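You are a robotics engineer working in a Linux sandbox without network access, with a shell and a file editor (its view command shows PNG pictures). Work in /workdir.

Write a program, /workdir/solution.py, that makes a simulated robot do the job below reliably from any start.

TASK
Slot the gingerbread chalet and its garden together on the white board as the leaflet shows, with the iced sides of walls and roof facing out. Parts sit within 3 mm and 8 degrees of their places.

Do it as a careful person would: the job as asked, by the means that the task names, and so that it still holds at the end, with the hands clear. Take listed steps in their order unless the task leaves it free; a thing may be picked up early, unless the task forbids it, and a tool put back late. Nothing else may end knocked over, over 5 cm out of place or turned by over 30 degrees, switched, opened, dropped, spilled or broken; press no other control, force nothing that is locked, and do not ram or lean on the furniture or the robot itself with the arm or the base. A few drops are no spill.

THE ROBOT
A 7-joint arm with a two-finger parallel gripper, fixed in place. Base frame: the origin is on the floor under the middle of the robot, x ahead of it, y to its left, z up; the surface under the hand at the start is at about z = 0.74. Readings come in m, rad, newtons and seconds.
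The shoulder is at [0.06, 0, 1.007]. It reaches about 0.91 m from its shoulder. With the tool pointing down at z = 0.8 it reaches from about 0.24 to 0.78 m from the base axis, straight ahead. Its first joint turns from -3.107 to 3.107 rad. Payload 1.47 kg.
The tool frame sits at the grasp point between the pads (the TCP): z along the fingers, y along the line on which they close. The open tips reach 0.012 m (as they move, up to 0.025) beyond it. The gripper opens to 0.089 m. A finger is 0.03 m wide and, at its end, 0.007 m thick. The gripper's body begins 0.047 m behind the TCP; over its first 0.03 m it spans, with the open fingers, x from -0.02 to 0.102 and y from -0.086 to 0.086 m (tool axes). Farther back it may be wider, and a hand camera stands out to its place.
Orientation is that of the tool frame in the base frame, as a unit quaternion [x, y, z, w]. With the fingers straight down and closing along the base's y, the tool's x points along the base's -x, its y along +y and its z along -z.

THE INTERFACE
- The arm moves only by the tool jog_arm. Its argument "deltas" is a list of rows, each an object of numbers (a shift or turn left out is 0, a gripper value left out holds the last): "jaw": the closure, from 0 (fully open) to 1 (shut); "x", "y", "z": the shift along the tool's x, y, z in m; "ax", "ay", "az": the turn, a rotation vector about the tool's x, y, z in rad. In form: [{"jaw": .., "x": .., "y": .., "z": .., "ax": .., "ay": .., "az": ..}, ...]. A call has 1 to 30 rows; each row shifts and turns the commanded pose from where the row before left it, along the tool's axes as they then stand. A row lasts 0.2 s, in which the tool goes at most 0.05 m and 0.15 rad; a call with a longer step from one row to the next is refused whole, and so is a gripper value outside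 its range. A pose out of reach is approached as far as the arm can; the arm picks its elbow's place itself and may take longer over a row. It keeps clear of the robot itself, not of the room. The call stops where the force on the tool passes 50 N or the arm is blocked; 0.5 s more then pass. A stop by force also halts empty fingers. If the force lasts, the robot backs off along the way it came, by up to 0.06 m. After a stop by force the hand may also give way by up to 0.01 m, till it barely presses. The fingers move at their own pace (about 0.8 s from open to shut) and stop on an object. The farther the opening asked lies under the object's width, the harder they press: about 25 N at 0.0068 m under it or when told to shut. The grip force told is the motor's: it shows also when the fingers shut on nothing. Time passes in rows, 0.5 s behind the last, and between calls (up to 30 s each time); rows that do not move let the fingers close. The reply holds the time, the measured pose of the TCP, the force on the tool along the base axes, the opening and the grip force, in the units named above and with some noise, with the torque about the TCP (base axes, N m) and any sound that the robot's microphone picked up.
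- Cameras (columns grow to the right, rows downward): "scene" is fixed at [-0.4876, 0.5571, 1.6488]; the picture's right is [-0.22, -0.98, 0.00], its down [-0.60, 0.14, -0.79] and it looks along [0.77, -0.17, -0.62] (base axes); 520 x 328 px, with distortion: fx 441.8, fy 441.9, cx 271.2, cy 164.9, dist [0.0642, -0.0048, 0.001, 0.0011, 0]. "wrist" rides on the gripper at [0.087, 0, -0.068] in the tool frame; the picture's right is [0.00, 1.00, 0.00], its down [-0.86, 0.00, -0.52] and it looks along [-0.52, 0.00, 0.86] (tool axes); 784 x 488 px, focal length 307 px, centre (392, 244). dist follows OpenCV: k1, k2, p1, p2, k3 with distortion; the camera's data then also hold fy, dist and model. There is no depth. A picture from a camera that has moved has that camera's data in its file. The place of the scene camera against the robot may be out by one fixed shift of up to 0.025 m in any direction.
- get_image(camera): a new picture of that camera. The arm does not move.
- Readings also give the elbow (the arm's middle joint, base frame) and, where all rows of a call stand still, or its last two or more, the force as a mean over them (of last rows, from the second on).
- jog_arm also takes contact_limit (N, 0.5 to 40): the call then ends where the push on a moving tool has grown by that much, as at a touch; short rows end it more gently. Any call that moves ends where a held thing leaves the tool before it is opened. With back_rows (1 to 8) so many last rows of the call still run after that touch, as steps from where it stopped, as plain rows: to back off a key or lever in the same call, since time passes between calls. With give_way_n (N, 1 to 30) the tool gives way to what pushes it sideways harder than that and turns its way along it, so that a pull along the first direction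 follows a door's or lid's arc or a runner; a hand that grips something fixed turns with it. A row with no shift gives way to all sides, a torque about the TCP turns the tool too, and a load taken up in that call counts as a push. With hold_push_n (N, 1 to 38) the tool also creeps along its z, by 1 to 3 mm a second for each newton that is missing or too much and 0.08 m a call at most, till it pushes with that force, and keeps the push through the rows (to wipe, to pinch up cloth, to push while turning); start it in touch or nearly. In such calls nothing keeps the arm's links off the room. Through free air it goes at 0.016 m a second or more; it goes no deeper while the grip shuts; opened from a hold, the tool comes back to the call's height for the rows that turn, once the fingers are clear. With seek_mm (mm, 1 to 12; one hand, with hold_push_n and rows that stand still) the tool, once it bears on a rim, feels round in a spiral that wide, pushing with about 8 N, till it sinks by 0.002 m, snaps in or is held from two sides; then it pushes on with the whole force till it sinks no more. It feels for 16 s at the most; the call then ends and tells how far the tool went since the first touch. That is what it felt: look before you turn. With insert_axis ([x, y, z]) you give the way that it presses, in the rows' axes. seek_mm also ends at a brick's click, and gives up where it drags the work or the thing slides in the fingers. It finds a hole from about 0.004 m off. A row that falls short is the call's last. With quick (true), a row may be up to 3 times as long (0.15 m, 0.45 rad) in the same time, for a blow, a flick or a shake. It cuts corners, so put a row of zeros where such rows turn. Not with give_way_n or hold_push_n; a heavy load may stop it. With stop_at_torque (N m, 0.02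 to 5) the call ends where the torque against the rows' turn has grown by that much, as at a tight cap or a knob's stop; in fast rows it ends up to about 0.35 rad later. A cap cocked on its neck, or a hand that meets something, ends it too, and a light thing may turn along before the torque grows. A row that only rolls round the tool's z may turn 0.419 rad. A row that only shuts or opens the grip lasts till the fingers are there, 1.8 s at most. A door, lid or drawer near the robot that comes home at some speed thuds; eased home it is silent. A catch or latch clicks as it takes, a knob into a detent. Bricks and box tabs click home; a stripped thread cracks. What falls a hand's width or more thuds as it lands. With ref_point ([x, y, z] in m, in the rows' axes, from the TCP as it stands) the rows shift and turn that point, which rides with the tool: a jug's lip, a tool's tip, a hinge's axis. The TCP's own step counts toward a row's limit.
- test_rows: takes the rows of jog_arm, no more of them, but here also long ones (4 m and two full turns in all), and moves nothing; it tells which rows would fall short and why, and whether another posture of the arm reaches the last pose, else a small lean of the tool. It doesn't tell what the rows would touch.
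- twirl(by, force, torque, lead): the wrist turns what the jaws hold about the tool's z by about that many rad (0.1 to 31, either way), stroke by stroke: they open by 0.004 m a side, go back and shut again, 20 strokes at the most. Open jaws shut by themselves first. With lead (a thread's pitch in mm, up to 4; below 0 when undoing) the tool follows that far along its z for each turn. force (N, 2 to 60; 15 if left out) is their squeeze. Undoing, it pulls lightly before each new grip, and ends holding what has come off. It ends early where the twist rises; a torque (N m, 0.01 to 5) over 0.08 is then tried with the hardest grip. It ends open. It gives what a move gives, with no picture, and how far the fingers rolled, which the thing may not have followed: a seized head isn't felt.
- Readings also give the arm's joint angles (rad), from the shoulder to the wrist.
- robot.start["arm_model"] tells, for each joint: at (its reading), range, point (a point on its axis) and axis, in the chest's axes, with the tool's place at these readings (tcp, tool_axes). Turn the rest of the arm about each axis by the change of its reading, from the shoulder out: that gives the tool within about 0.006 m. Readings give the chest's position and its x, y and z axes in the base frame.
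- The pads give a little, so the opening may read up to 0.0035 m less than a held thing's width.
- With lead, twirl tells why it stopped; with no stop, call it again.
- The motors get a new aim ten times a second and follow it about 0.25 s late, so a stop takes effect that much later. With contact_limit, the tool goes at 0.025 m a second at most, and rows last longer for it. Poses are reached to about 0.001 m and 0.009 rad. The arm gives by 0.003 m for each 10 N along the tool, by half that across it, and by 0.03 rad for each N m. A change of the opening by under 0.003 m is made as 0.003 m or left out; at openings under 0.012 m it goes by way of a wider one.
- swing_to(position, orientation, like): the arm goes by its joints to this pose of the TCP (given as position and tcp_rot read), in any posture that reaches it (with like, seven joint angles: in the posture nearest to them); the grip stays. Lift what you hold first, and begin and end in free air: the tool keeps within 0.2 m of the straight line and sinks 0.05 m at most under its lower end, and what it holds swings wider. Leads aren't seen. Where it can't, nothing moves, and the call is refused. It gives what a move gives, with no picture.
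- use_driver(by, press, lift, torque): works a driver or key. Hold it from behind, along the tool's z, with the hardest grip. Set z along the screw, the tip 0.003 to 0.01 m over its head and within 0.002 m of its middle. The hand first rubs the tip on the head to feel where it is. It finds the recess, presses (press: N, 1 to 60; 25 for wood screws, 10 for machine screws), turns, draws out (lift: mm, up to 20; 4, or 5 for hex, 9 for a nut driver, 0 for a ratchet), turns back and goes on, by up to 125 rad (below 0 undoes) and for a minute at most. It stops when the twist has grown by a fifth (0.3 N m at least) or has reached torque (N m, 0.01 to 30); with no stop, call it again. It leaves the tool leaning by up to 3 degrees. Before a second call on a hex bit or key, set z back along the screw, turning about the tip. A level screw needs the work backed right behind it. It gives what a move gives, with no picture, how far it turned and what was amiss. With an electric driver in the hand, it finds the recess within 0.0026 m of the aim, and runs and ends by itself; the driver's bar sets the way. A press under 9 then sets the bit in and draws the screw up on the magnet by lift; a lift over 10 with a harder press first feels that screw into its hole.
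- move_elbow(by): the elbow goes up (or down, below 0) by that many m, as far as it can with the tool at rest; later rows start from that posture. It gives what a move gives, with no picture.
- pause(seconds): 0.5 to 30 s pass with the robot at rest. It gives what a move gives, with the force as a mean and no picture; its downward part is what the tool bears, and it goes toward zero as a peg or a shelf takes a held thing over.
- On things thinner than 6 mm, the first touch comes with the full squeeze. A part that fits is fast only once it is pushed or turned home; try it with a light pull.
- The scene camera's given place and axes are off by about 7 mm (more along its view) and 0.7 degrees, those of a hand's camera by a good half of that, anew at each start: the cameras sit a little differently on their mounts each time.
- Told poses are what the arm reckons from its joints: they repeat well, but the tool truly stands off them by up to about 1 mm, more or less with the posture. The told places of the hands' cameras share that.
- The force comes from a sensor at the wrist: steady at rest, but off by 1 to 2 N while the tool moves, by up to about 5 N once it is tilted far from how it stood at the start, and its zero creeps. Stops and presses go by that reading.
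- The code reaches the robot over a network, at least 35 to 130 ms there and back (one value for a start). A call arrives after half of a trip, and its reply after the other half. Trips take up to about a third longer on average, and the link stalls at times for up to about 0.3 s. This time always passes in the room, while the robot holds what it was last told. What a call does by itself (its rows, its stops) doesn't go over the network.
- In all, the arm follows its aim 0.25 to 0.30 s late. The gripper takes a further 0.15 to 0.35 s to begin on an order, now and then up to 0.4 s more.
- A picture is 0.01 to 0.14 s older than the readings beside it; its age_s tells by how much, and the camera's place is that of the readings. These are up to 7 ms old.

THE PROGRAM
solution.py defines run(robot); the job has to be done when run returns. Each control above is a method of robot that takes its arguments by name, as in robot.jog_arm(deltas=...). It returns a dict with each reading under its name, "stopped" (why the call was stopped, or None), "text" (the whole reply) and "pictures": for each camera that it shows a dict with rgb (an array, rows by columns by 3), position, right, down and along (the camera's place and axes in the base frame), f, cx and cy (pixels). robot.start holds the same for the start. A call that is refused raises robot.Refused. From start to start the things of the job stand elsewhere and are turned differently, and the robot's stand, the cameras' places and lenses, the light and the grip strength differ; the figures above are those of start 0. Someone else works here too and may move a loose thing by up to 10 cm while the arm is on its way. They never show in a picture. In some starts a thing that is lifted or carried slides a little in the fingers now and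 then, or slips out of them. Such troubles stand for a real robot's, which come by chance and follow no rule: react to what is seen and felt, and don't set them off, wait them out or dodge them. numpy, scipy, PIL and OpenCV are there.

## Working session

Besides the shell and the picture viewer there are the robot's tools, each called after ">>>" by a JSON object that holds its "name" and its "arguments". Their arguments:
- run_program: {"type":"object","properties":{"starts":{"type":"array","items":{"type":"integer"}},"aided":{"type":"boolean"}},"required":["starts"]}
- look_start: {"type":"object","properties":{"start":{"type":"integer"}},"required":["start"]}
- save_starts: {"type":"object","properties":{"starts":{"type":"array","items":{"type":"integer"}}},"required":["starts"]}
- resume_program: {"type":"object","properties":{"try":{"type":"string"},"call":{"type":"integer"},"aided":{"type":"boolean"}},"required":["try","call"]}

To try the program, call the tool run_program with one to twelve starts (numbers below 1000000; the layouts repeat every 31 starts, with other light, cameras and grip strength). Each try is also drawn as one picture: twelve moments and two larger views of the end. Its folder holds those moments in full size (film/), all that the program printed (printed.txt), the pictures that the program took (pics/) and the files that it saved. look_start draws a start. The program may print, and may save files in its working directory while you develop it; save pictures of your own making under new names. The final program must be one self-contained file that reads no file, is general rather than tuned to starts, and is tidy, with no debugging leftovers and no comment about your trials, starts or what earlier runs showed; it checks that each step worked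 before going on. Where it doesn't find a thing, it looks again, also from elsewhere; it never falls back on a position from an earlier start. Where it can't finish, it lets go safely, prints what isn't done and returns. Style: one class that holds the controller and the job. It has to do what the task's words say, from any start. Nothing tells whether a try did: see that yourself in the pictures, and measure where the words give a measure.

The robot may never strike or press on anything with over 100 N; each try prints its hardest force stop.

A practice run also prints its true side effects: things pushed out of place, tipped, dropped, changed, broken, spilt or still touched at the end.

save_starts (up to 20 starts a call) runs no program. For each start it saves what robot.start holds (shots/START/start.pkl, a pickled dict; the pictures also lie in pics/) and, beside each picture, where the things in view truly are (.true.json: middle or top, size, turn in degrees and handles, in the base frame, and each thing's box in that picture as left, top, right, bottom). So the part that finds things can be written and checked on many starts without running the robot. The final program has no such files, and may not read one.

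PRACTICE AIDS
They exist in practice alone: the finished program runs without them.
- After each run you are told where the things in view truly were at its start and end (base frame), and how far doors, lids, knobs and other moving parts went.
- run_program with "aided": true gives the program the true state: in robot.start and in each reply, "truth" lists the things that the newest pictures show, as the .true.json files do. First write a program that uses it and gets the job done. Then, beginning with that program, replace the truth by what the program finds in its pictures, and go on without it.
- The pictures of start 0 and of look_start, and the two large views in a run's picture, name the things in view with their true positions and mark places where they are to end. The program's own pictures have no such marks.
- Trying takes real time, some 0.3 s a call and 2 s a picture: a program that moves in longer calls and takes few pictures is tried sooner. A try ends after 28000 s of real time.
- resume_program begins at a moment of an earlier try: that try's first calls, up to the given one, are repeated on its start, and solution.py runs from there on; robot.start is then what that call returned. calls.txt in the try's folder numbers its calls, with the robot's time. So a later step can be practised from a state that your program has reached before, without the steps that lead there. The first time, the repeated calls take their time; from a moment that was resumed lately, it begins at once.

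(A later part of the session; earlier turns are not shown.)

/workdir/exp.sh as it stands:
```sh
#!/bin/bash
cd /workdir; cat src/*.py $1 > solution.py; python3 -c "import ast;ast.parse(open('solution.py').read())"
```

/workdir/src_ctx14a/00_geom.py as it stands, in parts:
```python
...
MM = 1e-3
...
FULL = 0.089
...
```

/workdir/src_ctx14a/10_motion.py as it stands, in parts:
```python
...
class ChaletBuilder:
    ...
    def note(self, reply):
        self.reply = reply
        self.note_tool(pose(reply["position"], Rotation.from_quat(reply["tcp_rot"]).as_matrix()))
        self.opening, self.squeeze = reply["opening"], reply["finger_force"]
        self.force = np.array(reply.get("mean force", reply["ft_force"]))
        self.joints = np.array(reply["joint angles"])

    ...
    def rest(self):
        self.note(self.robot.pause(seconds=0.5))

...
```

>>> {"name": "run_program", "arguments": {"starts": [360,365,370,371]}}

```text
start 360: the program ran to its end; ended at 613 s after 437 calls; force stops 0; side effects: none; picture: runs/055_start360/film.png
truly, at the start (base frame, m): gingerbread board middle [0.23, 0.402, 0.748], turned -42.0 degrees; gingerbread side wall middle [0.012, 0.505, 0.783], turned -43.0 degrees; gingerbread gable middle [0.073, 0.57, 0.798], turned -43.0 degrees; gingerbread side wall middle [0.042, 0.538, 0.783], turned -43.0 degrees; gingerbread gable middle [0.104, 0.603, 0.798], turned -43.0 degrees; gingerbread roof plank middle [0.388, 0.097, 0.744], turned 44.0 degrees; gingerbread roof plank middle [0.401, 0.207, 0.744], turned 46.0 degrees; gingerbread roof plank middle [0.418, 0.271, 0.744], turned 46.0 degrees; gingerbread roof plank middle [0.536, 0.323, 0.744], turned 104.0 degrees; sugar ridge beam middle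 [0.619, 0.406, 0.746], turned 47.0 degrees; red-dotted fir half middle [0.184, 0.677, 0.789], turned -46.0 degrees; white-dotted fir half middle [0.233, 0.627, 0.784], turned -46.0 degrees; red-dotted fir half middle [0.281, 0.577, 0.789], turned -46.0 degrees; white-dotted fir half middle [0.33, 0.527, 0.784], turned -46.0 degrees; gingerbread chimney middle [0.425, 0.573, 0.759], turned -53.0 degrees; marzipan toadstool middle [0.341, 0.192, 0.759], turned 50.0 degrees
truly, at the end (base frame, m): gingerbread board middle [0.23, 0.402, 0.748], turned -42.0 degrees; gingerbread side wall middle [0.012, 0.505, 0.783], turned -43.0 degrees; gingerbread gable middle [0.073, 0.57, 0.798], turned -43.0 degrees; gingerbread side wall middle [0.042, 0.538, 0.783], turned -43.0 degrees; gingerbread gable middle [0.104, 0.603, 0.798], turned -43.0 degrees; gingerbread roof plank middle [0.388, 0.097, 0.744], turned 44.0 degrees; gingerbread roof plank middle [0.401, 0.207, 0.744], turned 46.0 degrees; gingerbread roof plank middle [0.418, 0.271, 0.744], turned 46.0 degrees; gingerbread roof plank middle [0.534, 0.323, 0.744], turned 105.0 degrees; sugar ridge beam middle [0.619, 0.406, 0.746], turned 47.0 degrees; red-dotted fir half middle [0.184, 0.678, 0.789], turned -46.0 degrees; white-dotted fir half middle [0.233, 0.627, 0.784], turned -46.0 degrees; red-dotted fir half middle [0.281, 0.577, 0.789], turned -46.0 degrees; white-dotted fir half middle [0.33, 0.527, 0.784], turned -46.0 degrees; gingerbread chimney middle [0.425, 0.574, 0.759], turned -49.0 degrees; marzipan toadstool middle [0.341, 0.192, 0.759], turned 50.0 degrees
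chimney (20.7, 19.7) 20.8:0.3/20.5:1.3 20.5:1.0/20.5:1.6 20.5:0.7/20.5:1.7 20.8:1.4/20.5:1.1 20.8:0.5/20.5:1.4 20.8:1.4/20.5:1.7 20.5:0.9/20.5:1.8 20.5:1.1/20.5:2.3
chimney (19.7,) 20.5:2.6 20.5:1.3 20.5:1.4 20.5:2.3 20.5:1.2 20.5:1.8 20.5:2.9 20.5:0.2
chimney (20.7, 19.4) 20.8:1.0/28.5:0.0/late:19.5:0.1 20.5:0.0/19.5:0.1 20.5:0.1/19.5:0.1 20.5:0.1/19.5:0.0 20.5:0.0/19.5:0.0 20.5:0.0/19.5:0.0 20.5:0.0/19.5:0.0 20.5:0.1/19.5:0.1
chimney (19.4,) 19.5:0.1 19.5:0.0 19.5:0.1 19.5:0.1 19.5:0.1 19.5:0.1 19.5:0.0 19.5:0.1
red_fir (5.7, 4.95) 5.9:1.3/5.6:5.1 5.9:0.3/5.6:4.4 5.9:0.4/5.6:5.4 5.9:0.1/5.6:5.0 5.9:0.4/5.6:4.6 5.9:0.4/5.6:4.7 5.9:0.5/5.6:4.2 5.9:0.4/5.6:5.0
red_fir (4.95,) 5.6:5.0 5.6:4.9 5.6:5.5 5.6:5.1 5.6:5.4 5.6:5.9 5.6:5.1 5.9:5.2
red_fir (5.7, 4.7) 5.9:0.5/5.6:5.2 5.9:0.4/5.6:5.3 5.9:0.1/5.9:4.9 5.9:0.2/5.6:4.6 5.9:0.7/5.6:5.0 5.9:0.2/5.6:4.9 5.9:0.1/5.6:4.8 5.9:0.5/5.6:4.4
red_fir (4.7,) 5.6:5.5 5.6:5.5 5.6:4.8 5.6:6.1 5.6:5.2 5.9:5.7 5.6:5.1 5.6:5.0
plank (30.4, 28.7) 30.4:1.3/30.1:3.9 30.7:0.1/30.1:5.0 30.7:0.9/29.5:9.6 30.7:0.6/30.1:3.3 30.4:1.3/30.1:3.8 30.7:0.7/30.1:5.5 30.7:0.7/30.1:4.7 30.7:0.6/30.1:5.4
plank (29.2,) 36.3:1.3/late:29.5:1.0 29.5:0.2 29.5:1.8 29.5:0.5 30.1:0.6 29.5:1.6 30.1:1.2 29.5:1.5
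plank (28.7,) 29.1:2.1 29.1:2.8 30.4:1.2 29.1:0.5 29.1:0.1 28.8:1.3 29.1:0.6 29.1:0.4

start 365: the program ran to its end; ended at 570 s after 395 calls; force stops 0; side effects: none; picture: runs/055_start365/film.png
truly, at the start (base frame, m): gingerbread board middle [0.377, 0.357, 0.748], turned -46.0 degrees; gingerbread side wall middle [0.179, 0.505, 0.783], turned -49.0 degrees; gingerbread gable middle [0.247, 0.564, 0.798], turned -49.0 degrees; gingerbread side wall middle [0.213, 0.534, 0.783], turned -49.0 degrees; gingerbread gable middle [0.281, 0.594, 0.798], turned -49.0 degrees; gingerbread roof plank middle [0.483, 0.106, 0.744], turned -131.0 degrees; gingerbread roof plank middle [0.546, 0.185, 0.744], turned -119.0 degrees; gingerbread roof plank middle [0.702, 0.332, 0.744], turned -125.0 degrees; gingerbread roof plank middle [0.607, 0.228, 0.744], turned 40.0 degrees; sugar ridge beam middle [0.635, 0.287, 0.746], turned -138.0 degrees; red-dotted fir half middle [0.34, 0.686, 0.789], turned -46.0 degrees; white-dotted fir half middle [0.388, 0.635, 0.784], turned -46.0 degrees; red-dotted fir half middle [0.437, 0.585, 0.789], turned -46.0 degrees; white-dotted fir half middle [0.485, 0.534, 0.784], turned -46.0 degrees; gingerbread chimney middle [0.615, 0.385, 0.759], turned -155.0 degrees; marzipan toadstool middle [0.69, 0.382, 0.759], turned 100.0 degrees
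truly, at the end (base frame, m): gingerbread board middle [0.377, 0.357, 0.748], turned -46.0 degrees; gingerbread side wall middle [0.179, 0.505, 0.783], turned -49.0 degrees; gingerbread gable middle [0.247, 0.564, 0.798], turned -49.0 degrees; gingerbread side wall middle [0.213, 0.534, 0.783], turned -49.0 degrees; gingerbread gable middle [0.281, 0.594, 0.798], turned -49.0 degrees; gingerbread roof plank middle [0.484, 0.107, 0.744], turned -131.0 degrees; gingerbread roof plank middle [0.546, 0.185, 0.744], turned -119.0 degrees; gingerbread roof plank middle [0.702, 0.332, 0.744], turned -125.0 degrees; gingerbread roof plank middle [0.607, 0.228, 0.744], turned 40.0 degrees; sugar ridge beam middle [0.635, 0.287, 0.746], turned -138.0 degrees; red-dotted fir half middle [0.34, 0.685, 0.789], turned -46.0 degrees; white-dotted fir half middle [0.388, 0.635, 0.784], turned -46.0 degrees; red-dotted fir half middle [0.436, 0.584, 0.789], turned -46.0 degrees; white-dotted fir half middle [0.485, 0.534, 0.784], turned -46.0 degrees; gingerbread chimney middle [0.615, 0.383, 0.759], turned -152.0 degrees; marzipan toadstool middle [0.69, 0.382, 0.759], turned 100.0 degrees
chimney (20.7, 19.7) 20.8:0.1/20.5:1.6 20.8:0.4/20.5:2.1 20.8:0.3/20.5:2.0 20.8:1.0/20.5:1.8 20.8:0.7/20.5:1.9 20.8:0.9/20.5:2.2 20.8:1.1/20.5:2.4 20.8:0.8/20.5:1.9
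chimney (19.7,) 20.5:2.4 20.5:2.3 20.5:2.8 20.8:1.1 20.5:2.4 20.5:2.1 20.5:2.6 20.5:2.4
chimney (20.7, 19.4) 21.1:0.0/20.5:2.9 21.1:0.2/20.5:2.6 21.1:0.1/20.5:2.6 21.1:0.1/20.5:3.2 21.1:0.0/20.5:3.0 21.1:0.1/20.5:3.1 21.1:0.0/20.5:2.4 21.1:0.0/20.5:2.3
chimney (19.4,) 20.5:2.2 20.5:2.7 20.5:2.1 20.5:3.1 20.5:3.0 20.5:3.0 20.5:2.4 20.5:2.7
red_fir (5.7, 4.95) 6.3:0.4/5.9:2.5 5.9:0.2/5.9:5.2 5.9:0.1/5.9:4.5 5.9:0.1/5.9:4.8 5.9:0.0/5.9:5.0 5.9:0.1/5.9:4.8 5.9:0.6/5.9:5.3 5.9:0.4/5.9:5.3
red_fir (4.95,) 5.9:5.3 5.9:5.6 5.9:4.9 5.9:5.4 5.9:5.1 5.9:5.3 5.9:5.5 5.9:5.4
red_fir (5.7, 4.7) 5.9:0.2/5.9:5.8 5.9:0.3/5.9:5.2 5.9:0.3/5.9:5.2 5.9:0.1/5.9:4.5 5.9:0.5/5.9:4.7 5.9:0.0/5.9:5.1 5.9:0.1/5.9:5.2 5.9:0.1/5.9:5.1
red_fir (4.7,) 5.9:5.8 5.9:5.0 5.9:5.3 5.9:5.0 5.9:5.8 5.9:5.6 5.9:5.2 5.9:5.0
plank (30.4, 28.7) 30.7:1.5/30.0:4.1 30.7:2.1/30.0:3.9 30.7:0.9/30.4:3.7 30.7:2.0/30.0:4.1 30.7:1.8/30.0:3.9 30.7:1.1/30.0:3.8 30.7:1.3/30.0:3.9 30.7:1.2/30.0:3.4
plank (29.2,) 30.4:3.5 30.4:2.4 39.3:0.2/late:28.4:23.6

start 370: the program ran to its end; ended at 565 s after 399 calls; force stops 0; side effects: none; picture: runs/055_start370/film.png
truly, at the start (base frame, m): gingerbread board middle [0.447, 0.077, 0.748], turned -89.0 degrees; gingerbread side wall middle [0.349, 0.305, 0.783], turned -86.0 degrees; gingerbread gable middle [0.439, 0.312, 0.798], turned -86.0 degrees; gingerbread side wall middle [0.394, 0.308, 0.783], turned -86.0 degrees; gingerbread gable middle [0.484, 0.315, 0.798], turned -86.0 degrees; gingerbread roof plank middle [0.313, -0.179, 0.744], turned 178.0 degrees; gingerbread roof plank middle [0.293, -0.003, 0.744], turned 176.0 degrees; gingerbread roof plank middle [0.637, -0.195, 0.744], turned -10.0 degrees; gingerbread roof plank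 middle [0.425, -0.132, 0.744], turned 131.0 degrees; sugar ridge beam middle [0.537, -0.157, 0.746], turned 4.0 degrees; red-dotted fir half middle [0.597, 0.305, 0.789], turned -90.0 degrees; white-dotted fir half middle [0.597, 0.235, 0.784], turned -90.0 degrees; red-dotted fir half middle [0.597, 0.165, 0.789], turned -90.0 degrees; white-dotted fir half middle [0.597, 0.095, 0.784], turned -90.0 degrees; gingerbread chimney middle [0.658, -0.071, 0.759], turned -103.0 degrees; marzipan toadstool middle [0.657, 0.16, 0.759], turned -117.0 degrees
truly, at the end (base frame, m): gingerbread board middle [0.447, 0.077, 0.748], turned -89.0 degrees; gingerbread side wall middle [0.349, 0.305, 0.783], turned -86.0 degrees; gingerbread gable middle [0.439, 0.312, 0.798], turned -86.0 degrees; gingerbread side wall middle [0.394, 0.308, 0.783], turned -86.0 degrees; gingerbread gable middle [0.484, 0.315, 0.798], turned -86.0 degrees; gingerbread roof plank middle [0.313, -0.179, 0.744], turned 178.0 degrees; gingerbread roof plank middle [0.293, -0.003, 0.744], turned 175.0 degrees; gingerbread roof plank middle [0.637, -0.195, 0.744], turned -10.0 degrees; gingerbread roof plank middle [0.425, -0.132, 0.744], turned 131.0 degrees; sugar ridge beam middle [0.537, -0.157, 0.746], turned 4.0 degrees; red-dotted fir half middle [0.597, 0.306, 0.79], turned -90.0 degrees; white-dotted fir half middle [0.597, 0.235, 0.784], turned -90.0 degrees; red-dotted fir half middle [0.597, 0.165, 0.789], turned -90.0 degrees; white-dotted fir half middle [0.597, 0.095, 0.784], turned -90.0 degrees; gingerbread chimney middle [0.657, -0.071, 0.759], turned -99.0 degrees; marzipan toadstool middle [0.657, 0.16, 0.759], turned -117.0 degrees
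chimney (20.7, 19.7) 20.7:0.1/20.4:1.1 20.7:0.4/20.4:2.2 20.7:1.0/20.4:1.8 20.7:1.5/20.4:1.9 20.7:0.7/20.4:1.9 20.7:1.1/20.4:2.2 20.7:0.9/20.4:2.3 20.7:0.3/20.4:2.1
chimney (19.7,) 20.4:2.4 20.4:2.8 20.4:3.1 20.4:2.6 20.4:2.7 20.4:2.9 20.4:2.7 20.4:2.8
chimney (20.7, 19.4) 21.3:0.1/20.4:2.7 21.3:0.1/20.4:2.8 21.3:0.2/20.4:2.6 21.3:0.1/20.4:3.1 21.3:0.1/20.4:2.7 21.3:0.1/20.4:2.5 21.3:0.0/20.4:2.4 21.3:0.0/20.4:2.5
chimney (19.4,) 20.4:2.8 20.4:2.7 20.4:2.8 20.4:2.9 20.4:2.9 20.4:3.0 20.4:2.8 20.4:2.9
red_fir (5.7, 4.95) 6.3:0.0/6.0:2.8 6.0:0.2/6.0:5.1 6.0:0.2/6.0:4.7 6.0:0.3/6.0:4.1 6.0:0.2/6.0:4.8 6.0:0.4/6.0:4.8 6.0:0.3/6.0:5.2 6.0:0.4/6.0:4.5
red_fir (4.95,) 6.0:5.5 6.0:4.7 6.0:5.5 6.0:5.1 6.0:5.4 6.0:5.7 6.0:5.3 6.0:5.6
red_fir (5.7, 4.7) 6.0:0.6/6.0:4.5 6.0:0.3/6.0:4.4 6.0:0.3/6.0:5.2 6.0:0.5/6.0:5.2 6.0:0.3/6.0:5.1 6.0:0.3/6.0:5.1 6.0:0.5/6.0:5.1 6.0:0.1/6.0:5.0
red_fir (4.7,) 6.0:5.7 6.0:5.8 6.0:5.4 6.0:5.7 6.0:5.6 6.0:6.0 6.0:5.4 6.0:5.6
plank (30.4, 28.7) 30.9:1.5/30.3:3.9 30.9:1.2/30.3:4.3 30.9:1.7/30.3:4.3 30.9:1.9/30.3:3.5 30.9:1.4/30.3:4.4 30.9:1.3/30.3:3.5 30.9:1.6/30.3:3.4 30.9:1.7/30.3:4.1
plank (29.2,) 30.3:2.6 30.3:3.3 30.3:2.8 30.3:3.2 30.3:3.5 29.7:17.7

start 371: the program ran to its end; ended at 451 s after 320 calls; force stops 0; side effects: none; picture: runs/055_start371/film.png
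truly, at the start (base frame, m): gingerbread board middle [0.477, 0.297, 0.748], turned -45.0 degrees; gingerbread side wall middle [0.276, 0.479, 0.783], turned -45.0 degrees; gingerbread gable middle [0.34, 0.543, 0.798], turned -45.0 degrees; gingerbread side wall middle [0.308, 0.511, 0.783], turned -45.0 degrees; gingerbread gable middle [0.371, 0.574, 0.798], turned -45.0 degrees; gingerbread roof plank middle [0.564, 0.059, 0.744], turned -113.0 degrees; gingerbread roof plank middle [0.619, 0.114, 0.744], turned 45.0 degrees; gingerbread roof plank middle [0.667, 0.17, 0.744], turned 45.0 degrees; gingerbread roof plank middle [0.796, 0.253, 0.744], turned 54.0 degrees; sugar ridge beam middle [0.787, 0.158, 0.746], turned -125.0 degrees; red-dotted fir half middle [0.448, 0.617, 0.789], turned -48.0 degrees; white-dotted fir half middle [0.494, 0.564, 0.784], turned -48.0 degrees; red-dotted fir half middle [0.541, 0.512, 0.789], turned -48.0 degrees; white-dotted fir half middle [0.587, 0.459, 0.784], turned -48.0 degrees; gingerbread chimney middle [0.577, 0.416, 0.759], turned -134.0 degrees; marzipan toadstool middle [0.672, 0.255, 0.759], turned 138.0 degrees
truly, at the end (base frame, m): gingerbread board middle [0.477, 0.297, 0.748], turned -45.0 degrees; gingerbread side wall middle [0.276, 0.479, 0.783], turned -45.0 degrees; gingerbread gable middle [0.34, 0.543, 0.798], turned -45.0 degrees; gingerbread side wall middle [0.308, 0.511, 0.783], turned -45.0 degrees; gingerbread gable middle [0.371, 0.574, 0.798], turned -45.0 degrees; gingerbread roof plank middle [0.564, 0.059, 0.744], turned -113.0 degrees; gingerbread roof plank middle [0.619, 0.114, 0.744], turned 45.0 degrees; gingerbread roof plank middle [0.667, 0.17, 0.744], turned 46.0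 degrees; gingerbread roof plank middle [0.796, 0.253, 0.744], turned 54.0 degrees; sugar ridge beam middle [0.787, 0.158, 0.746], turned -125.0 degrees; red-dotted fir half middle [0.449, 0.616, 0.789], turned -48.0 degrees; white-dotted fir half middle [0.494, 0.564, 0.784], turned -49.0 degrees; red-dotted fir half middle [0.541, 0.512, 0.789], turned -49.0 degrees; white-dotted fir half middle [0.587, 0.46, 0.784], turned -48.0 degrees; gingerbread chimney middle [0.577, 0.415, 0.759], turned -132.0 degrees; marzipan toadstool middle [0.672, 0.255, 0.759], turned 138.0 degrees
chimney (20.7, 19.7) 20.6:0.0/20.6:1.1 20.6:0.6/20.6:1.9 20.6:0.4/19.6:21.5
red_fir (5.7, 4.95) 5.9:1.0/5.9:4.9 5.9:0.3/5.9:5.1 5.9:0.1/5.9:4.6 5.9:0.1/5.9:4.9 5.9:0.3/5.9:5.4 5.9:0.4/5.9:4.8 5.9:0.4/5.9:4.7 5.9:0.4/5.9:5.3
red_fir (4.95,) 5.9:5.0 5.9:5.3 5.9:5.6 5.9:5.1 5.9:5.6 5.9:5.3 5.9:5.6 5.9:5.2
red_fir (5.7, 4.7) 5.9:0.6/5.9:4.3 5.9:0.3/5.9:5.2 5.9:0.2/5.9:5.2 5.9:0.1/5.9:5.3 5.9:0.4/5.9:5.0 5.9:0.1/5.9:4.9 5.9:0.1/5.9:5.1 5.9:0.1/5.9:4.9
red_fir (4.7,) 5.9:5.1 5.9:5.8 5.9:5.1 5.9:5.3 5.9:5.0 5.9:5.4 5.9:5.6 5.9:4.7
plank (30.4, 28.7) 30.8:1.6/30.1:4.3 30.8:1.3/30.4:3.9 30.8:2.1/30.4:4.0 30.8:1.8/30.4:3.8 30.8:1.6/30.1:3.8 30.8:1.2/30.4:4.0 30.8:1.8/30.1:3.9 30.8:1.4/30.1:3.9
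plank (29.2,) 30.4:3.2 30.4:2.5 30.4:3.6 30.4:2.8 30.4:2.5 30.4:1.9 30.4:3.0 30.1:2.9
plank (28.7,) 30.4:3.8 30.1:6.2 30.4:4.5 30.1:5.9 30.4:3.5 30.1:5.2 30.4:3.6 30.1:5.5
```

```bash
cd /workdir; head -c 1500 runs/031_start156/calls.txt; echo; grep -n 'jaw' runs/031_start156/calls.txt | sed -n 60,100p | cut -c1-200; grep clasp runs/031_start156/log.txt | tail -22
```

```text
1 0.8 s jog_arm
2 2.1 s swing_to
3 3.4 s swing_to
4 4.7 s swing_to
5 6.0 s swing_to
6 7.4 s swing_to
7 8.9 s jog_arm
8 9.0 s get_image
9 11.8 s jog_arm
10 12.0 s get_image
11 16.2 s jog_arm
12 16.2 s get_image
13 19.3 s jog_arm
14 19.3 s get_image
15 24.8 s jog_arm
16 24.8 s get_image
17 28.2 s jog_arm
18 28.3 s get_image
19 30.7 s jog_arm
20 30.8 s get_image
21 36.0 s jog_arm
22 36.1 s get_image
23 39.5 s jog_arm
24 39.5 s get_image
25 64.2 s jog_arm
26 64.3 s get_image
27 68.1 s jog_arm
28 68.1 s get_image
29 70.2 s jog_arm
30 70.2 s get_image
31 74.6 s jog_arm
32 74.7 s get_image
33 90.4 s jog_arm
34 91.8 s jog_arm
35 91.9 s get_image
36 95.7 s jog_arm
37 95.7 s get_image
38 98.2 s jog_arm
39 98.2 s get_image
40 102.2 s jog_arm
41 102.3 s get_image
42 106.4 s jog_arm
43 111.4 s jog_arm
44 111.5 s get_image
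45 113.8 s jog_arm
46 113.9 s get_image
47 116.3 s jog_arm
48 117.4 s pause
49 118.2 s jog_arm
50 119.0 s jog_arm
51 119.8 s jog_arm
52 120.5 s jog_arm
53 121.7 s jog_arm
54 122.9 s jog_arm
55 124.1 s jog_arm
56 125.3 s jog_arm
57 126.5 s jog_arm
58 127.7 s jog_arm
59 128.9 s jog_arm
60 130.1 s jog_arm
61 131.3 s jog_arm
62 132.2 s jog_arm
63 133.4 s jog_arm
64 135.0 s jog_arm
65 139.0 s jog_arm
66 139.1 s get_image
67 143.7 s jog_arm
68 143.8 s get_image
69 145.2 s jog_arm
70 146.2 s pause
71 147.0 s jog_arm
72 147.8 s jog_arm
73 148.6 s jog_arm
74 149.4 s jog_arm
75 150.2 s jog_arm
76 151.0 s jog_arm
77 151.8 s jog_arm
78 152.6 s jog_arm
79 153.6 s pause
80 154.4 s jog
465.8 clasp 30.0 4.0 [ 0.13 -0.03  0.11]
543.1 clasp 30.0 3.8 [-0.1   0.03  0.2 ]
602.2 clasp 30.0 3.0 [-0.19 -0.04  0.57]
667.0 clasp 25.2 2.2 [ 0.07 -0.12  0.52]
747.2 clasp 30.0 3.5 [-0.07 -0.32  0.89]
804.0 clasp 18.1 5.2 [-0.09 -0.09  1.  ]
847.3 clasp 19.6 18.1 [-0.22 -0.3   0.92]
849.7 clasp 19.2 0.0 [-0.28 -0.33  0.89]
852.3 clasp 19.2 0.1 [-0.29 -0.34  0.91]
854.7 clasp 19.2 0.1 [-0.29 -0.35  0.9 ]
857.0 clasp 19.2 0.1 [-0.28 -0.36  0.91]
859.4 clasp 18.5 0.5 [-0.27 -0.36  0.94]
861.8 clasp 18.5 0.3 [-0.28 -0.4   0.94]
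864.2 clasp 18.5 1.7 [-0.28 -0.4   0.94]
866.6 clasp 18.5 0.8 [-0.3  -0.4   0.94]
869.2 clasp 18.5 1.8 [-0.31 -0.38  0.95]
871.4 clasp 18.1 2.1 [-0.29 -0.37  0.99]
914.5 clasp 5.6 5.1 [-0.33 -0.26  1.09]
970.9 clasp 5.6 5.7 [-0.4  -0.63  0.68]
1023.3 clasp 5.6 5.1 [-0.18 -0.46  0.92]
1131.8 clasp 5.6 4.6 [-0.41 -0.75  0.72]
1240.2 clasp 25.2 2.0 [-0.2  -0.2   0.57]
```

```bash
cd /workdir && cat > e26.py <<'EOF'
def run(robot):
    b=ChaletBuilder(robot)
    def jaw(o,mode):
        t=b.reply['t'];j=float(1-o*MM/FULL)
        rows=[dict(jaw=j)] if mode==0 else [dict(jaw=j,z=.0002),dict(z=-.0002)]
        b.note(robot.jog_arm(deltas=rows))
        return f"{b.reply['t']-t:.1f}s:{b.opening*1000:.1f}"
    def later():
        b.rest();return f"{b.opening*1000:.1f}"
    for wide,near,mode in ((30,19.7,0),(23,19.7,0),(30,19.7,1)):
        out=[]
        for k in range(45):
            a=jaw(wide,0);c=jaw(near,mode);out.append(f"{a}>{c}>{later()}")
        open('out.txt','a').write(f"{wide} {near} {mode}\n"+'\n'.join(out)+'\n')
    print(b.reply['text'])
EOF
./exp.sh e26.py
```

```text
(no output)
```

>>> {"name": "run_program", "arguments": {"starts": [360,365]}}

```text
start 360: the program ran to its end; ended at 508 s after 405 calls; force stops 0; side effects: none; picture: runs/056_start360/film.png
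truly, at the start (base frame, m): gingerbread board middle [0.23, 0.402, 0.748], turned -42.0 degrees; gingerbread side wall middle [0.012, 0.505, 0.783], turned -43.0 degrees; gingerbread gable middle [0.073, 0.57, 0.798], turned -43.0 degrees; gingerbread side wall middle [0.042, 0.538, 0.783], turned -43.0 degrees; gingerbread gable middle [0.104, 0.603, 0.798], turned -43.0 degrees; gingerbread roof plank middle [0.388, 0.097, 0.744], turned 44.0 degrees; gingerbread roof plank middle [0.401, 0.207, 0.744], turned 46.0 degrees; gingerbread roof plank middle [0.418, 0.271, 0.744], turned 46.0 degrees; gingerbread roof plank middle [0.536, 0.323, 0.744], turned 104.0 degrees; sugar ridge beam middle [0.619, 0.406, 0.746], turned 47.0 degrees; red-dotted fir half middle [0.184, 0.677, 0.789], turned -46.0 degrees; white-dotted fir half middle [0.233, 0.627, 0.784], turned -46.0 degrees; red-dotted fir half middle [0.281, 0.577, 0.789], turned -46.0 degrees; white-dotted fir half middle [0.33, 0.527, 0.784], turned -46.0 degrees; gingerbread chimney middle [0.425, 0.573, 0.759], turned -53.0 degrees; marzipan toadstool middle [0.341, 0.192, 0.759], turned 50.0 degrees
truly, at the end (base frame, m): gingerbread board middle [0.23, 0.402, 0.748], turned -42.0 degrees; gingerbread side wall middle [0.012, 0.505, 0.783], turned -43.0 degrees; gingerbread gable middle [0.073, 0.57, 0.798], turned -43.0 degrees; gingerbread side wall middle [0.042, 0.538, 0.783], turned -43.0 degrees; gingerbread gable middle [0.104, 0.603, 0.798], turned -43.0 degrees; gingerbread roof plank middle [0.388, 0.097, 0.744], turned 44.0 degrees; gingerbread roof plank middle [0.401, 0.207, 0.744], turned 46.0 degrees; gingerbread roof plank middle [0.418, 0.271, 0.744], turned 46.0 degrees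; gingerbread roof plank middle [0.536, 0.323, 0.744], turned 104.0 degrees; sugar ridge beam middle [0.619, 0.406, 0.746], turned 47.0 degrees; red-dotted fir half middle [0.184, 0.677, 0.789], turned -46.0 degrees; white-dotted fir half middle [0.233, 0.627, 0.784], turned -46.0 degrees; red-dotted fir half middle [0.281, 0.577, 0.789], turned -46.0 degrees; white-dotted fir half middle [0.33, 0.527, 0.784], turned -46.0 degrees; gingerbread chimney middle [0.425, 0.573, 0.759], turned -53.0 degrees; marzipan toadstool middle [0.341, 0.192, 0.759], turned 50.0 degrees
t: 507.5
position: [0.2559, 0.4025, 1.0006]
tcp_rot: [0.0, 1.0, 0.001, 0.0]
ft_force: [-0.6, 0.2, 0.5]
mean force: [-0.66, 0.11, 0.37]
wrist_torque: [-0.03, -0.1, -0.01]
opening: 0.0201
finger_force: 0.0
joint angles: [1.103, -0.094, 0.014, 2.049, 0.002, 1.185, -2.025]
elbow: [0.0712, 0.0219, 1.3041]
chest position: [-0.0, 0.0001, 1.007]
chest axes: [[1.0, 0.0, 0.0], [0.0, 1.0, 0.0], [0.0, 0.0, 1.0]]

start 365: the program ran to its end; ended at 519 s after 405 calls; force stops 0; side effects: none; picture: runs/056_start365/film.png
truly, at the start (base frame, m): gingerbread board middle [0.377, 0.357, 0.748], turned -46.0 degrees; gingerbread side wall middle [0.179, 0.505, 0.783], turned -49.0 degrees; gingerbread gable middle [0.247, 0.564, 0.798], turned -49.0 degrees; gingerbread side wall middle [0.213, 0.534, 0.783], turned -49.0 degrees; gingerbread gable middle [0.281, 0.594, 0.798], turned -49.0 degrees; gingerbread roof plank middle [0.483, 0.106, 0.744], turned -131.0 degrees; gingerbread roof plank middle [0.546, 0.185, 0.744], turned -119.0 degrees; gingerbread roof plank middle [0.702, 0.332, 0.744], turned -125.0 degrees; gingerbread roof plank middle [0.607, 0.228, 0.744], turned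 40.0 degrees; sugar ridge beam middle [0.635, 0.287, 0.746], turned -138.0 degrees; red-dotted fir half middle [0.34, 0.686, 0.789], turned -46.0 degrees; white-dotted fir half middle [0.388, 0.635, 0.784], turned -46.0 degrees; red-dotted fir half middle [0.437, 0.585, 0.789], turned -46.0 degrees; white-dotted fir half middle [0.485, 0.534, 0.784], turned -46.0 degrees; gingerbread chimney middle [0.615, 0.385, 0.759], turned -155.0 degrees; marzipan toadstool middle [0.69, 0.382, 0.759], turned 100.0 degrees
truly, at the end (base frame, m): gingerbread board middle [0.377, 0.357, 0.748], turned -46.0 degrees; gingerbread side wall middle [0.179, 0.505, 0.783], turned -49.0 degrees; gingerbread gable middle [0.247, 0.564, 0.798], turned -49.0 degrees; gingerbread side wall middle [0.213, 0.534, 0.783], turned -49.0 degrees; gingerbread gable middle [0.281, 0.594, 0.798], turned -49.0 degrees; gingerbread roof plank middle [0.483, 0.106, 0.744], turned -131.0 degrees; gingerbread roof plank middle [0.546, 0.185, 0.744], turned -119.0 degrees; gingerbread roof plank middle [0.702, 0.332, 0.744], turned -125.0 degrees; gingerbread roof plank middle [0.607, 0.228, 0.744], turned 40.0 degrees; sugar ridge beam middle [0.635, 0.287, 0.746], turned -138.0 degrees; red-dotted fir half middle [0.34, 0.686, 0.789], turned -46.0 degrees; white-dotted fir half middle [0.388, 0.635, 0.784], turned -46.0 degrees; red-dotted fir half middle [0.437, 0.585, 0.789], turned -46.0 degrees; white-dotted fir half middle [0.485, 0.534, 0.784], turned -46.0 degrees; gingerbread chimney middle [0.615, 0.385, 0.759], turned -155.0 degrees; marzipan toadstool middle [0.69, 0.382, 0.759], turned 100.0 degrees
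t: 518.8
position: [0.4083, 0.0931, 1.0864]
tcp_rot: [-0.001, 1.0, -0.001, 0.0]
ft_force: [0.2, -0.6, 0.1]
mean force: [0.16, -0.66, 0.05]
wrist_torque: [0.08, 0.02, 0.02]
opening: 0.0201
finger_force: 0.0
joint angles: [1.328, -0.623, -0.761, 2.066, -0.415, 1.557, -2.466]
elbow: [0.062, -0.1449, 1.2672]
chest position: [-0.0001, -0.0001, 1.0069]
chest axes: [[1.0, 0.0, 0.0], [0.0, 1.0, 0.0], [0.0, 0.0, 1.0]]
```

```bash
cd /workdir && for s in 360 365; do cat runs/056_start$s/out.txt | tr '\n' ' ' | sed 's/ \(30 19\|23 19\)/\n\n\1/g'; echo; echo ------; done
```

```text
30 19.7 0 1.6s:30.1>1.3s:20.1>20.1 1.2s:30.1>1.5s:20.1>20.1 1.2s:30.1>1.5s:20.1>20.1 1.2s:30.1>1.3s:20.1>20.1 1.3s:30.1>1.2s:20.1>20.1 1.2s:30.1>1.2s:20.1>20.1 1.3s:30.1>1.2s:20.1>20.1 1.3s:30.1>1.2s:20.1>20.1 1.2s:30.1>1.3s:20.1>20.1 1.2s:30.1>1.2s:20.1>20.1 1.3s:30.1>1.2s:20.1>20.1 1.2s:30.1>1.3s:20.1>20.1 1.2s:30.1>1.5s:20.1>20.1 1.2s:30.1>1.2s:20.1>20.1 1.2s:30.1>1.3s:20.1>20.1 1.3s:30.1>1.2s:20.1>20.1 1.3s:30.1>1.2s:20.1>20.1 1.2s:30.1>1.3s:20.1>20.1 1.3s:30.1>1.2s:20.1>20.1 1.2s:30.1>1.2s:20.1>20.1 1.3s:30.1>1.2s:20.1>20.1 1.2s:30.1>1.3s:20.1>20.1 1.2s:30.1>1.2s:20.1>20.1 1.2s:30.1>1.3s:20.1>20.1 1.2s:30.1>1.2s:20.1>20.1 1.3s:30.1>1.4s:20.1>20.1 1.2s:30.1>1.3s:20.1>20.1 1.3s:30.1>1.2s:20.1>20.1 1.5s:30.1>1.2s:20.1>20.1 1.2s:30.1>1.3s:20.1>20.1 1.3s:30.1>1.2s:20.1>20.1 1.2s:30.1>1.5s:20.1>20.1 1.2s:30.1>1.2s:20.1>20.1 1.3s:30.1>1.2s:20.1>20.1 1.2s:30.1>1.3s:20.1>20.1 1.2s:30.1>1.3s:20.1>20.1 1.3s:30.1>1.2s:20.1>20.1 1.4s:30.1>1.2s:20.1>20.1 1.2s:30.1>1.3s:20.1>20.1 1.3s:30.1>1.4s:20.1>20.1 1.3s:30.1>1.2s:20.1>20.1 1.2s:30.1>1.3s:20.1>20.1 1.3s:30.1>1.2s:20.1>20.1 1.2s:30.1>1.5s:20.1>20.1 1.3s:30.1>1.2s:20.1>20.1

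23 19.7 0 1.4s:23.2>1.4s:20.1>20.1 1.4s:23.2>1.4s:20.1>20.1 1.3s:23.2>1.4s:20.1>20.1 1.4s:23.2>1.4s:20.1>20.1 1.3s:23.2>1.4s:20.1>20.1 1.4s:23.2>1.4s:20.1>20.1 1.4s:23.2>1.3s:20.1>20.1 1.4s:23.2>1.4s:20.1>20.1 1.4s:23.2>1.3s:20.1>20.1 1.4s:23.2>1.4s:20.1>20.1 1.4s:23.2>1.4s:20.1>20.1 1.3s:23.2>1.4s:20.1>20.1 1.4s:23.2>1.4s:20.1>20.1 1.4s:23.2>1.6s:20.1>20.1 1.4s:23.2>1.4s:20.1>20.1 1.4s:23.2>1.4s:20.1>20.1 1.4s:23.2>1.4s:20.1>20.1 1.4s:23.2>1.4s:20.1>20.1 1.4s:23.2>1.4s:20.1>20.1 1.4s:23.2>1.4s:20.1>20.1 1.4s:23.2>1.4s:20.1>20.1 1.4s:23.2>1.4s:20.1>20.1 1.4s:23.2>1.4s:20.1>20.1 1.4s:23.2>1.4s:20.1>20.1 1.3s:23.2>1.4s:20.1>20.1 1.4s:23.2>1.4s:20.1>20.1 1.3s:23.2>1.4s:20.1>20.1 1.4s:23.2>1.4s:20.1>20.1 1.4s:23.2>1.3s:20.1>20.1 1.4s:23.2>1.4s:20.1>20.1 1.4s:23.2>1.4s:20.1>20.1 1.3s:23.2>1.4s:20.1>20.1 1.4s:23.2>1.4s:20.1>20.1 1.3s:23.2>1.4s:20.1>20.1 1.4s:23.2>1.4s:20.1>20.1 1.4s:23.2>1.4s:20.1>20.1 1.3s:23.2>1.4s:20.1>20.1 1.4s:22.9>1.4s:20.1>20.1 1.4s:22.9>1.4s:20.1>20.1 1.4s:22.9>1.4s:20.1>20.1 1.4s:22.9>1.3s:20.1>20.1 1.4s:22.9>1.4s:20.1>20.1 1.4s:22.9>1.4s:20.1>20.1 1.4s:22.9>1.4s:20.1>20.1 1.4s:22.9>1.4s:20.1>20.1

30 19.7 1 1.2s:30.1>1.4s:20.1>20.1 1.3s:30.1>1.6s:20.1>20.1 1.3s:30.1>1.4s:20.1>20.1 1.3s:30.1>1.4s:20.1>20.1 1.2s:30.1>1.4s:20.1>20.1 1.3s:30.1>1.4s:20.1>20.1 1.2s:30.1>1.7s:20.1>20.1 1.5s:30.1>1.4s:20.1>20.1 1.2s:30.1>1.5s:20.1>20.1 1.3s:30.1>1.5s:20.1>20.1 1.2s:30.1>1.4s:20.1>20.1 1.5s:30.1>1.4s:20.1>20.1 1.2s:30.1>1.5s:20.1>20.1 1.3s:30.1>1.4s:20.1>20.1 1.6s:30.1>1.5s:20.1>20.1 1.2s:30.1>1.4s:20.1>20.1 1.2s:30.1>1.5s:20.1>20.1 1.2s:30.1>1.5s:20.1>20.1 1.3s:30.1>1.4s:20.1>20.1 1.2s:30.1>1.4s:20.1>20.1 1.3s:30.1>1.2s:20.1>20.1 1.3s:30.1>1.4s:20.1>20.1 1.2s:30.1>1.3s:20.1>20.1 1.3s:30.1>1.4s:20.1>20.1 1.2s:30.1>1.5s:20.1>20.1 1.2s:30.1>1.4s:20.1>20.1 1.4s:30.1>1.7s:20.1>20.1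 1.4s:30.1>1.4s:20.1>20.1 1.2s:30.1>1.5s:20.1>20.1 1.3s:30.1>1.4s:20.1>20.1 1.3s:30.1>1.4s:20.1>20.1 1.2s:30.1>1.7s:20.1>20.1 1.2s:30.1>1.4s:20.1>20.1 1.3s:30.1>1.4s:20.1>20.1 1.0s:30.1>1.5s:20.1>20.1 1.2s:30.1>1.5s:20.1>20.1 1.2s:30.1>1.5s:20.1>20.1 1.3s:30.1>1.4s:20.1>20.1 1.2s:30.1>1.5s:20.1>20.1 1.2s:30.1>1.4s:20.1>20.1 1.2s:30.1>1.5s:20.1>20.1 1.2s:30.1>1.4s:20.1>20.1 1.3s:30.1>1.4s:20.1>20.1 1.2s:30.1>1.5s:20.1>20.1 1.2s:30.1>1.4s:20.1>20.1 
------
30 19.7 0 1.6s:30.0>1.3s:20.1>20.1 1.3s:30.0>1.3s:20.1>20.1 1.2s:30.0>1.3s:20.1>20.1 1.3s:30.0>1.4s:20.1>20.1 1.2s:30.0>1.3s:20.1>20.1 1.3s:30.0>1.2s:20.1>20.1 1.4s:30.0>1.3s:20.1>20.1 1.3s:30.0>1.3s:20.1>20.1 1.2s:30.0>1.3s:20.1>20.1 1.3s:30.0>1.2s:20.1>20.1 1.6s:30.0>1.3s:20.1>20.1 1.3s:30.0>1.2s:20.1>20.1 1.2s:30.0>1.3s:20.1>20.1 1.3s:30.0>1.2s:20.1>20.1 1.2s:30.0>1.3s:20.1>20.1 1.3s:30.0>1.3s:20.1>20.1 1.2s:30.0>1.3s:20.1>20.1 1.3s:30.0>1.3s:20.1>20.1 1.3s:30.0>1.2s:20.1>20.1 1.3s:30.0>1.2s:20.1>20.1 1.2s:30.0>1.3s:20.1>20.1 1.3s:30.0>1.4s:20.1>20.1 1.2s:30.0>1.3s:20.1>20.1 1.3s:30.0>1.3s:20.1>20.1 1.3s:30.0>1.4s:20.1>20.1 1.2s:30.0>1.3s:20.1>20.1 1.3s:30.0>1.2s:20.1>20.1 1.2s:30.0>1.3s:20.1>20.1 1.3s:30.0>1.4s:20.1>20.1 1.2s:30.0>1.3s:20.1>20.1 1.3s:30.0>1.2s:20.1>20.1 1.2s:30.0>1.5s:20.1>20.1 1.3s:30.0>1.5s:20.1>20.1 1.2s:30.0>1.3s:20.1>20.1 1.3s:30.0>1.3s:20.1>20.1 1.3s:30.0>1.2s:20.1>20.1 1.3s:30.0>1.3s:20.1>20.1 1.3s:30.0>1.2s:20.1>20.1 1.1s:30.0>1.3s:20.1>20.1 1.3s:30.0>1.2s:20.1>20.1 1.0s:30.0>1.4s:20.1>20.1 1.2s:30.0>1.3s:20.1>20.1 1.1s:30.0>1.3s:20.1>20.1 1.3s:30.0>1.2s:20.1>20.1 1.7s:30.0>1.2s:20.1>20.1

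23 19.7 0 1.4s:23.1>1.4s:20.1>20.1 1.4s:23.1>1.4s:20.1>20.1 1.5s:23.1>1.3s:20.1>20.1 1.4s:23.1>1.3s:20.1>20.1 1.4s:23.1>1.3s:20.1>20.1 1.3s:23.1>1.5s:20.1>20.1 1.4s:23.1>1.4s:20.1>20.1 1.4s:23.1>1.4s:20.1>20.1 1.4s:23.1>1.4s:20.1>20.1 1.4s:23.1>1.4s:20.1>20.1 1.4s:23.1>1.4s:20.1>20.1 1.4s:23.1>1.4s:20.1>20.1 1.4s:23.1>1.4s:20.1>20.1 1.3s:23.1>1.4s:20.1>20.1 1.4s:23.1>1.3s:20.1>20.1 1.4s:23.1>1.4s:20.1>20.1 1.4s:23.1>1.3s:20.1>20.1 1.4s:23.1>1.3s:20.1>20.1 1.4s:23.1>1.4s:20.1>20.1 1.4s:23.1>1.4s:20.1>20.1 1.4s:23.1>1.4s:20.1>20.1 1.4s:23.1>1.4s:20.1>20.1 1.4s:23.1>1.4s:20.1>20.1 1.4s:23.1>1.4s:20.1>20.1 1.4s:23.1>1.4s:20.1>20.1 1.4s:23.1>1.4s:20.1>20.1 1.4s:23.1>1.4s:20.1>20.1 1.4s:23.1>1.4s:20.1>20.1 1.4s:23.1>1.4s:20.1>20.1 1.4s:23.1>1.4s:20.1>20.1 1.4s:23.1>1.4s:20.1>20.1 1.4s:23.1>1.4s:20.1>20.1 1.4s:23.1>1.4s:20.1>20.1 1.4s:23.1>1.4s:20.1>20.1 1.3s:23.1>1.4s:20.1>20.1 1.4s:23.1>1.4s:20.1>20.1 1.4s:23.1>1.3s:20.1>20.1 1.4s:23.1>1.4s:20.1>20.1 1.4s:23.1>1.4s:20.1>20.1 1.4s:23.1>1.4s:20.1>20.1 1.4s:23.1>1.4s:20.1>20.1 1.5s:23.1>1.4s:20.1>20.1 1.4s:23.1>1.4s:20.1>20.1 1.4s:22.8>1.4s:20.1>20.1 1.4s:22.8>1.4s:20.1>20.1

30 19.7 1 1.3s:30.0>1.7s:20.1>20.1 1.2s:30.0>1.6s:20.1>20.1 1.3s:30.0>1.7s:20.1>20.1 1.2s:30.0>1.5s:20.1>20.1 1.3s:30.0>1.5s:20.1>20.1 1.3s:30.0>1.4s:20.1>20.1 1.2s:30.0>1.5s:20.1>20.1 1.3s:30.0>1.6s:20.1>20.1 1.4s:30.0>1.9s:20.1>20.1 1.3s:30.0>1.5s:20.1>20.1 1.3s:30.0>1.4s:20.1>20.1 1.1s:30.0>1.5s:20.1>20.1 1.3s:30.0>1.4s:20.1>20.1 1.3s:30.0>1.5s:20.1>20.1 1.4s:30.0>1.5s:20.1>20.1 1.3s:30.0>1.5s:20.1>20.1 1.3s:30.0>1.4s:20.1>20.1 1.2s:30.0>1.5s:20.1>20.1 1.3s:30.0>1.4s:20.1>20.1 1.2s:30.0>1.5s:20.1>20.1 1.2s:30.0>1.5s:20.1>20.1 1.3s:30.0>1.4s:20.1>20.1 1.2s:30.0>1.5s:20.1>20.1 1.3s:30.0>1.4s:20.1>20.1 1.2s:30.0>1.7s:20.1>20.1 1.3s:30.0>1.4s:20.1>20.1 1.2s:30.0>1.5s:20.1>20.1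 1.3s:30.0>1.4s:20.1>20.1 1.4s:30.0>1.5s:20.1>20.1 1.3s:30.0>1.6s:20.1>20.1 1.2s:30.0>1.5s:20.1>20.1 1.3s:30.0>1.4s:20.1>20.1 1.2s:30.0>1.5s:20.1>20.1 1.3s:30.0>1.8s:20.1>20.1 1.2s:30.0>1.5s:20.1>20.1 1.3s:30.0>1.4s:20.1>20.1 1.3s:30.0>1.5s:20.1>20.1 1.2s:30.0>1.5s:20.1>20.1 1.3s:30.0>1.4s:20.1>20.1 1.2s:30.0>1.5s:20.1>20.1 1.3s:30.0>1.5s:20.1>20.1 1.3s:30.0>1.5s:20.1>20.1 1.3s:30.0>1.5s:20.1>20.1 1.3s:30.0>1.4s:20.1>20.1 1.0s:30.0>1.5s:20.1>20.1 
------
```

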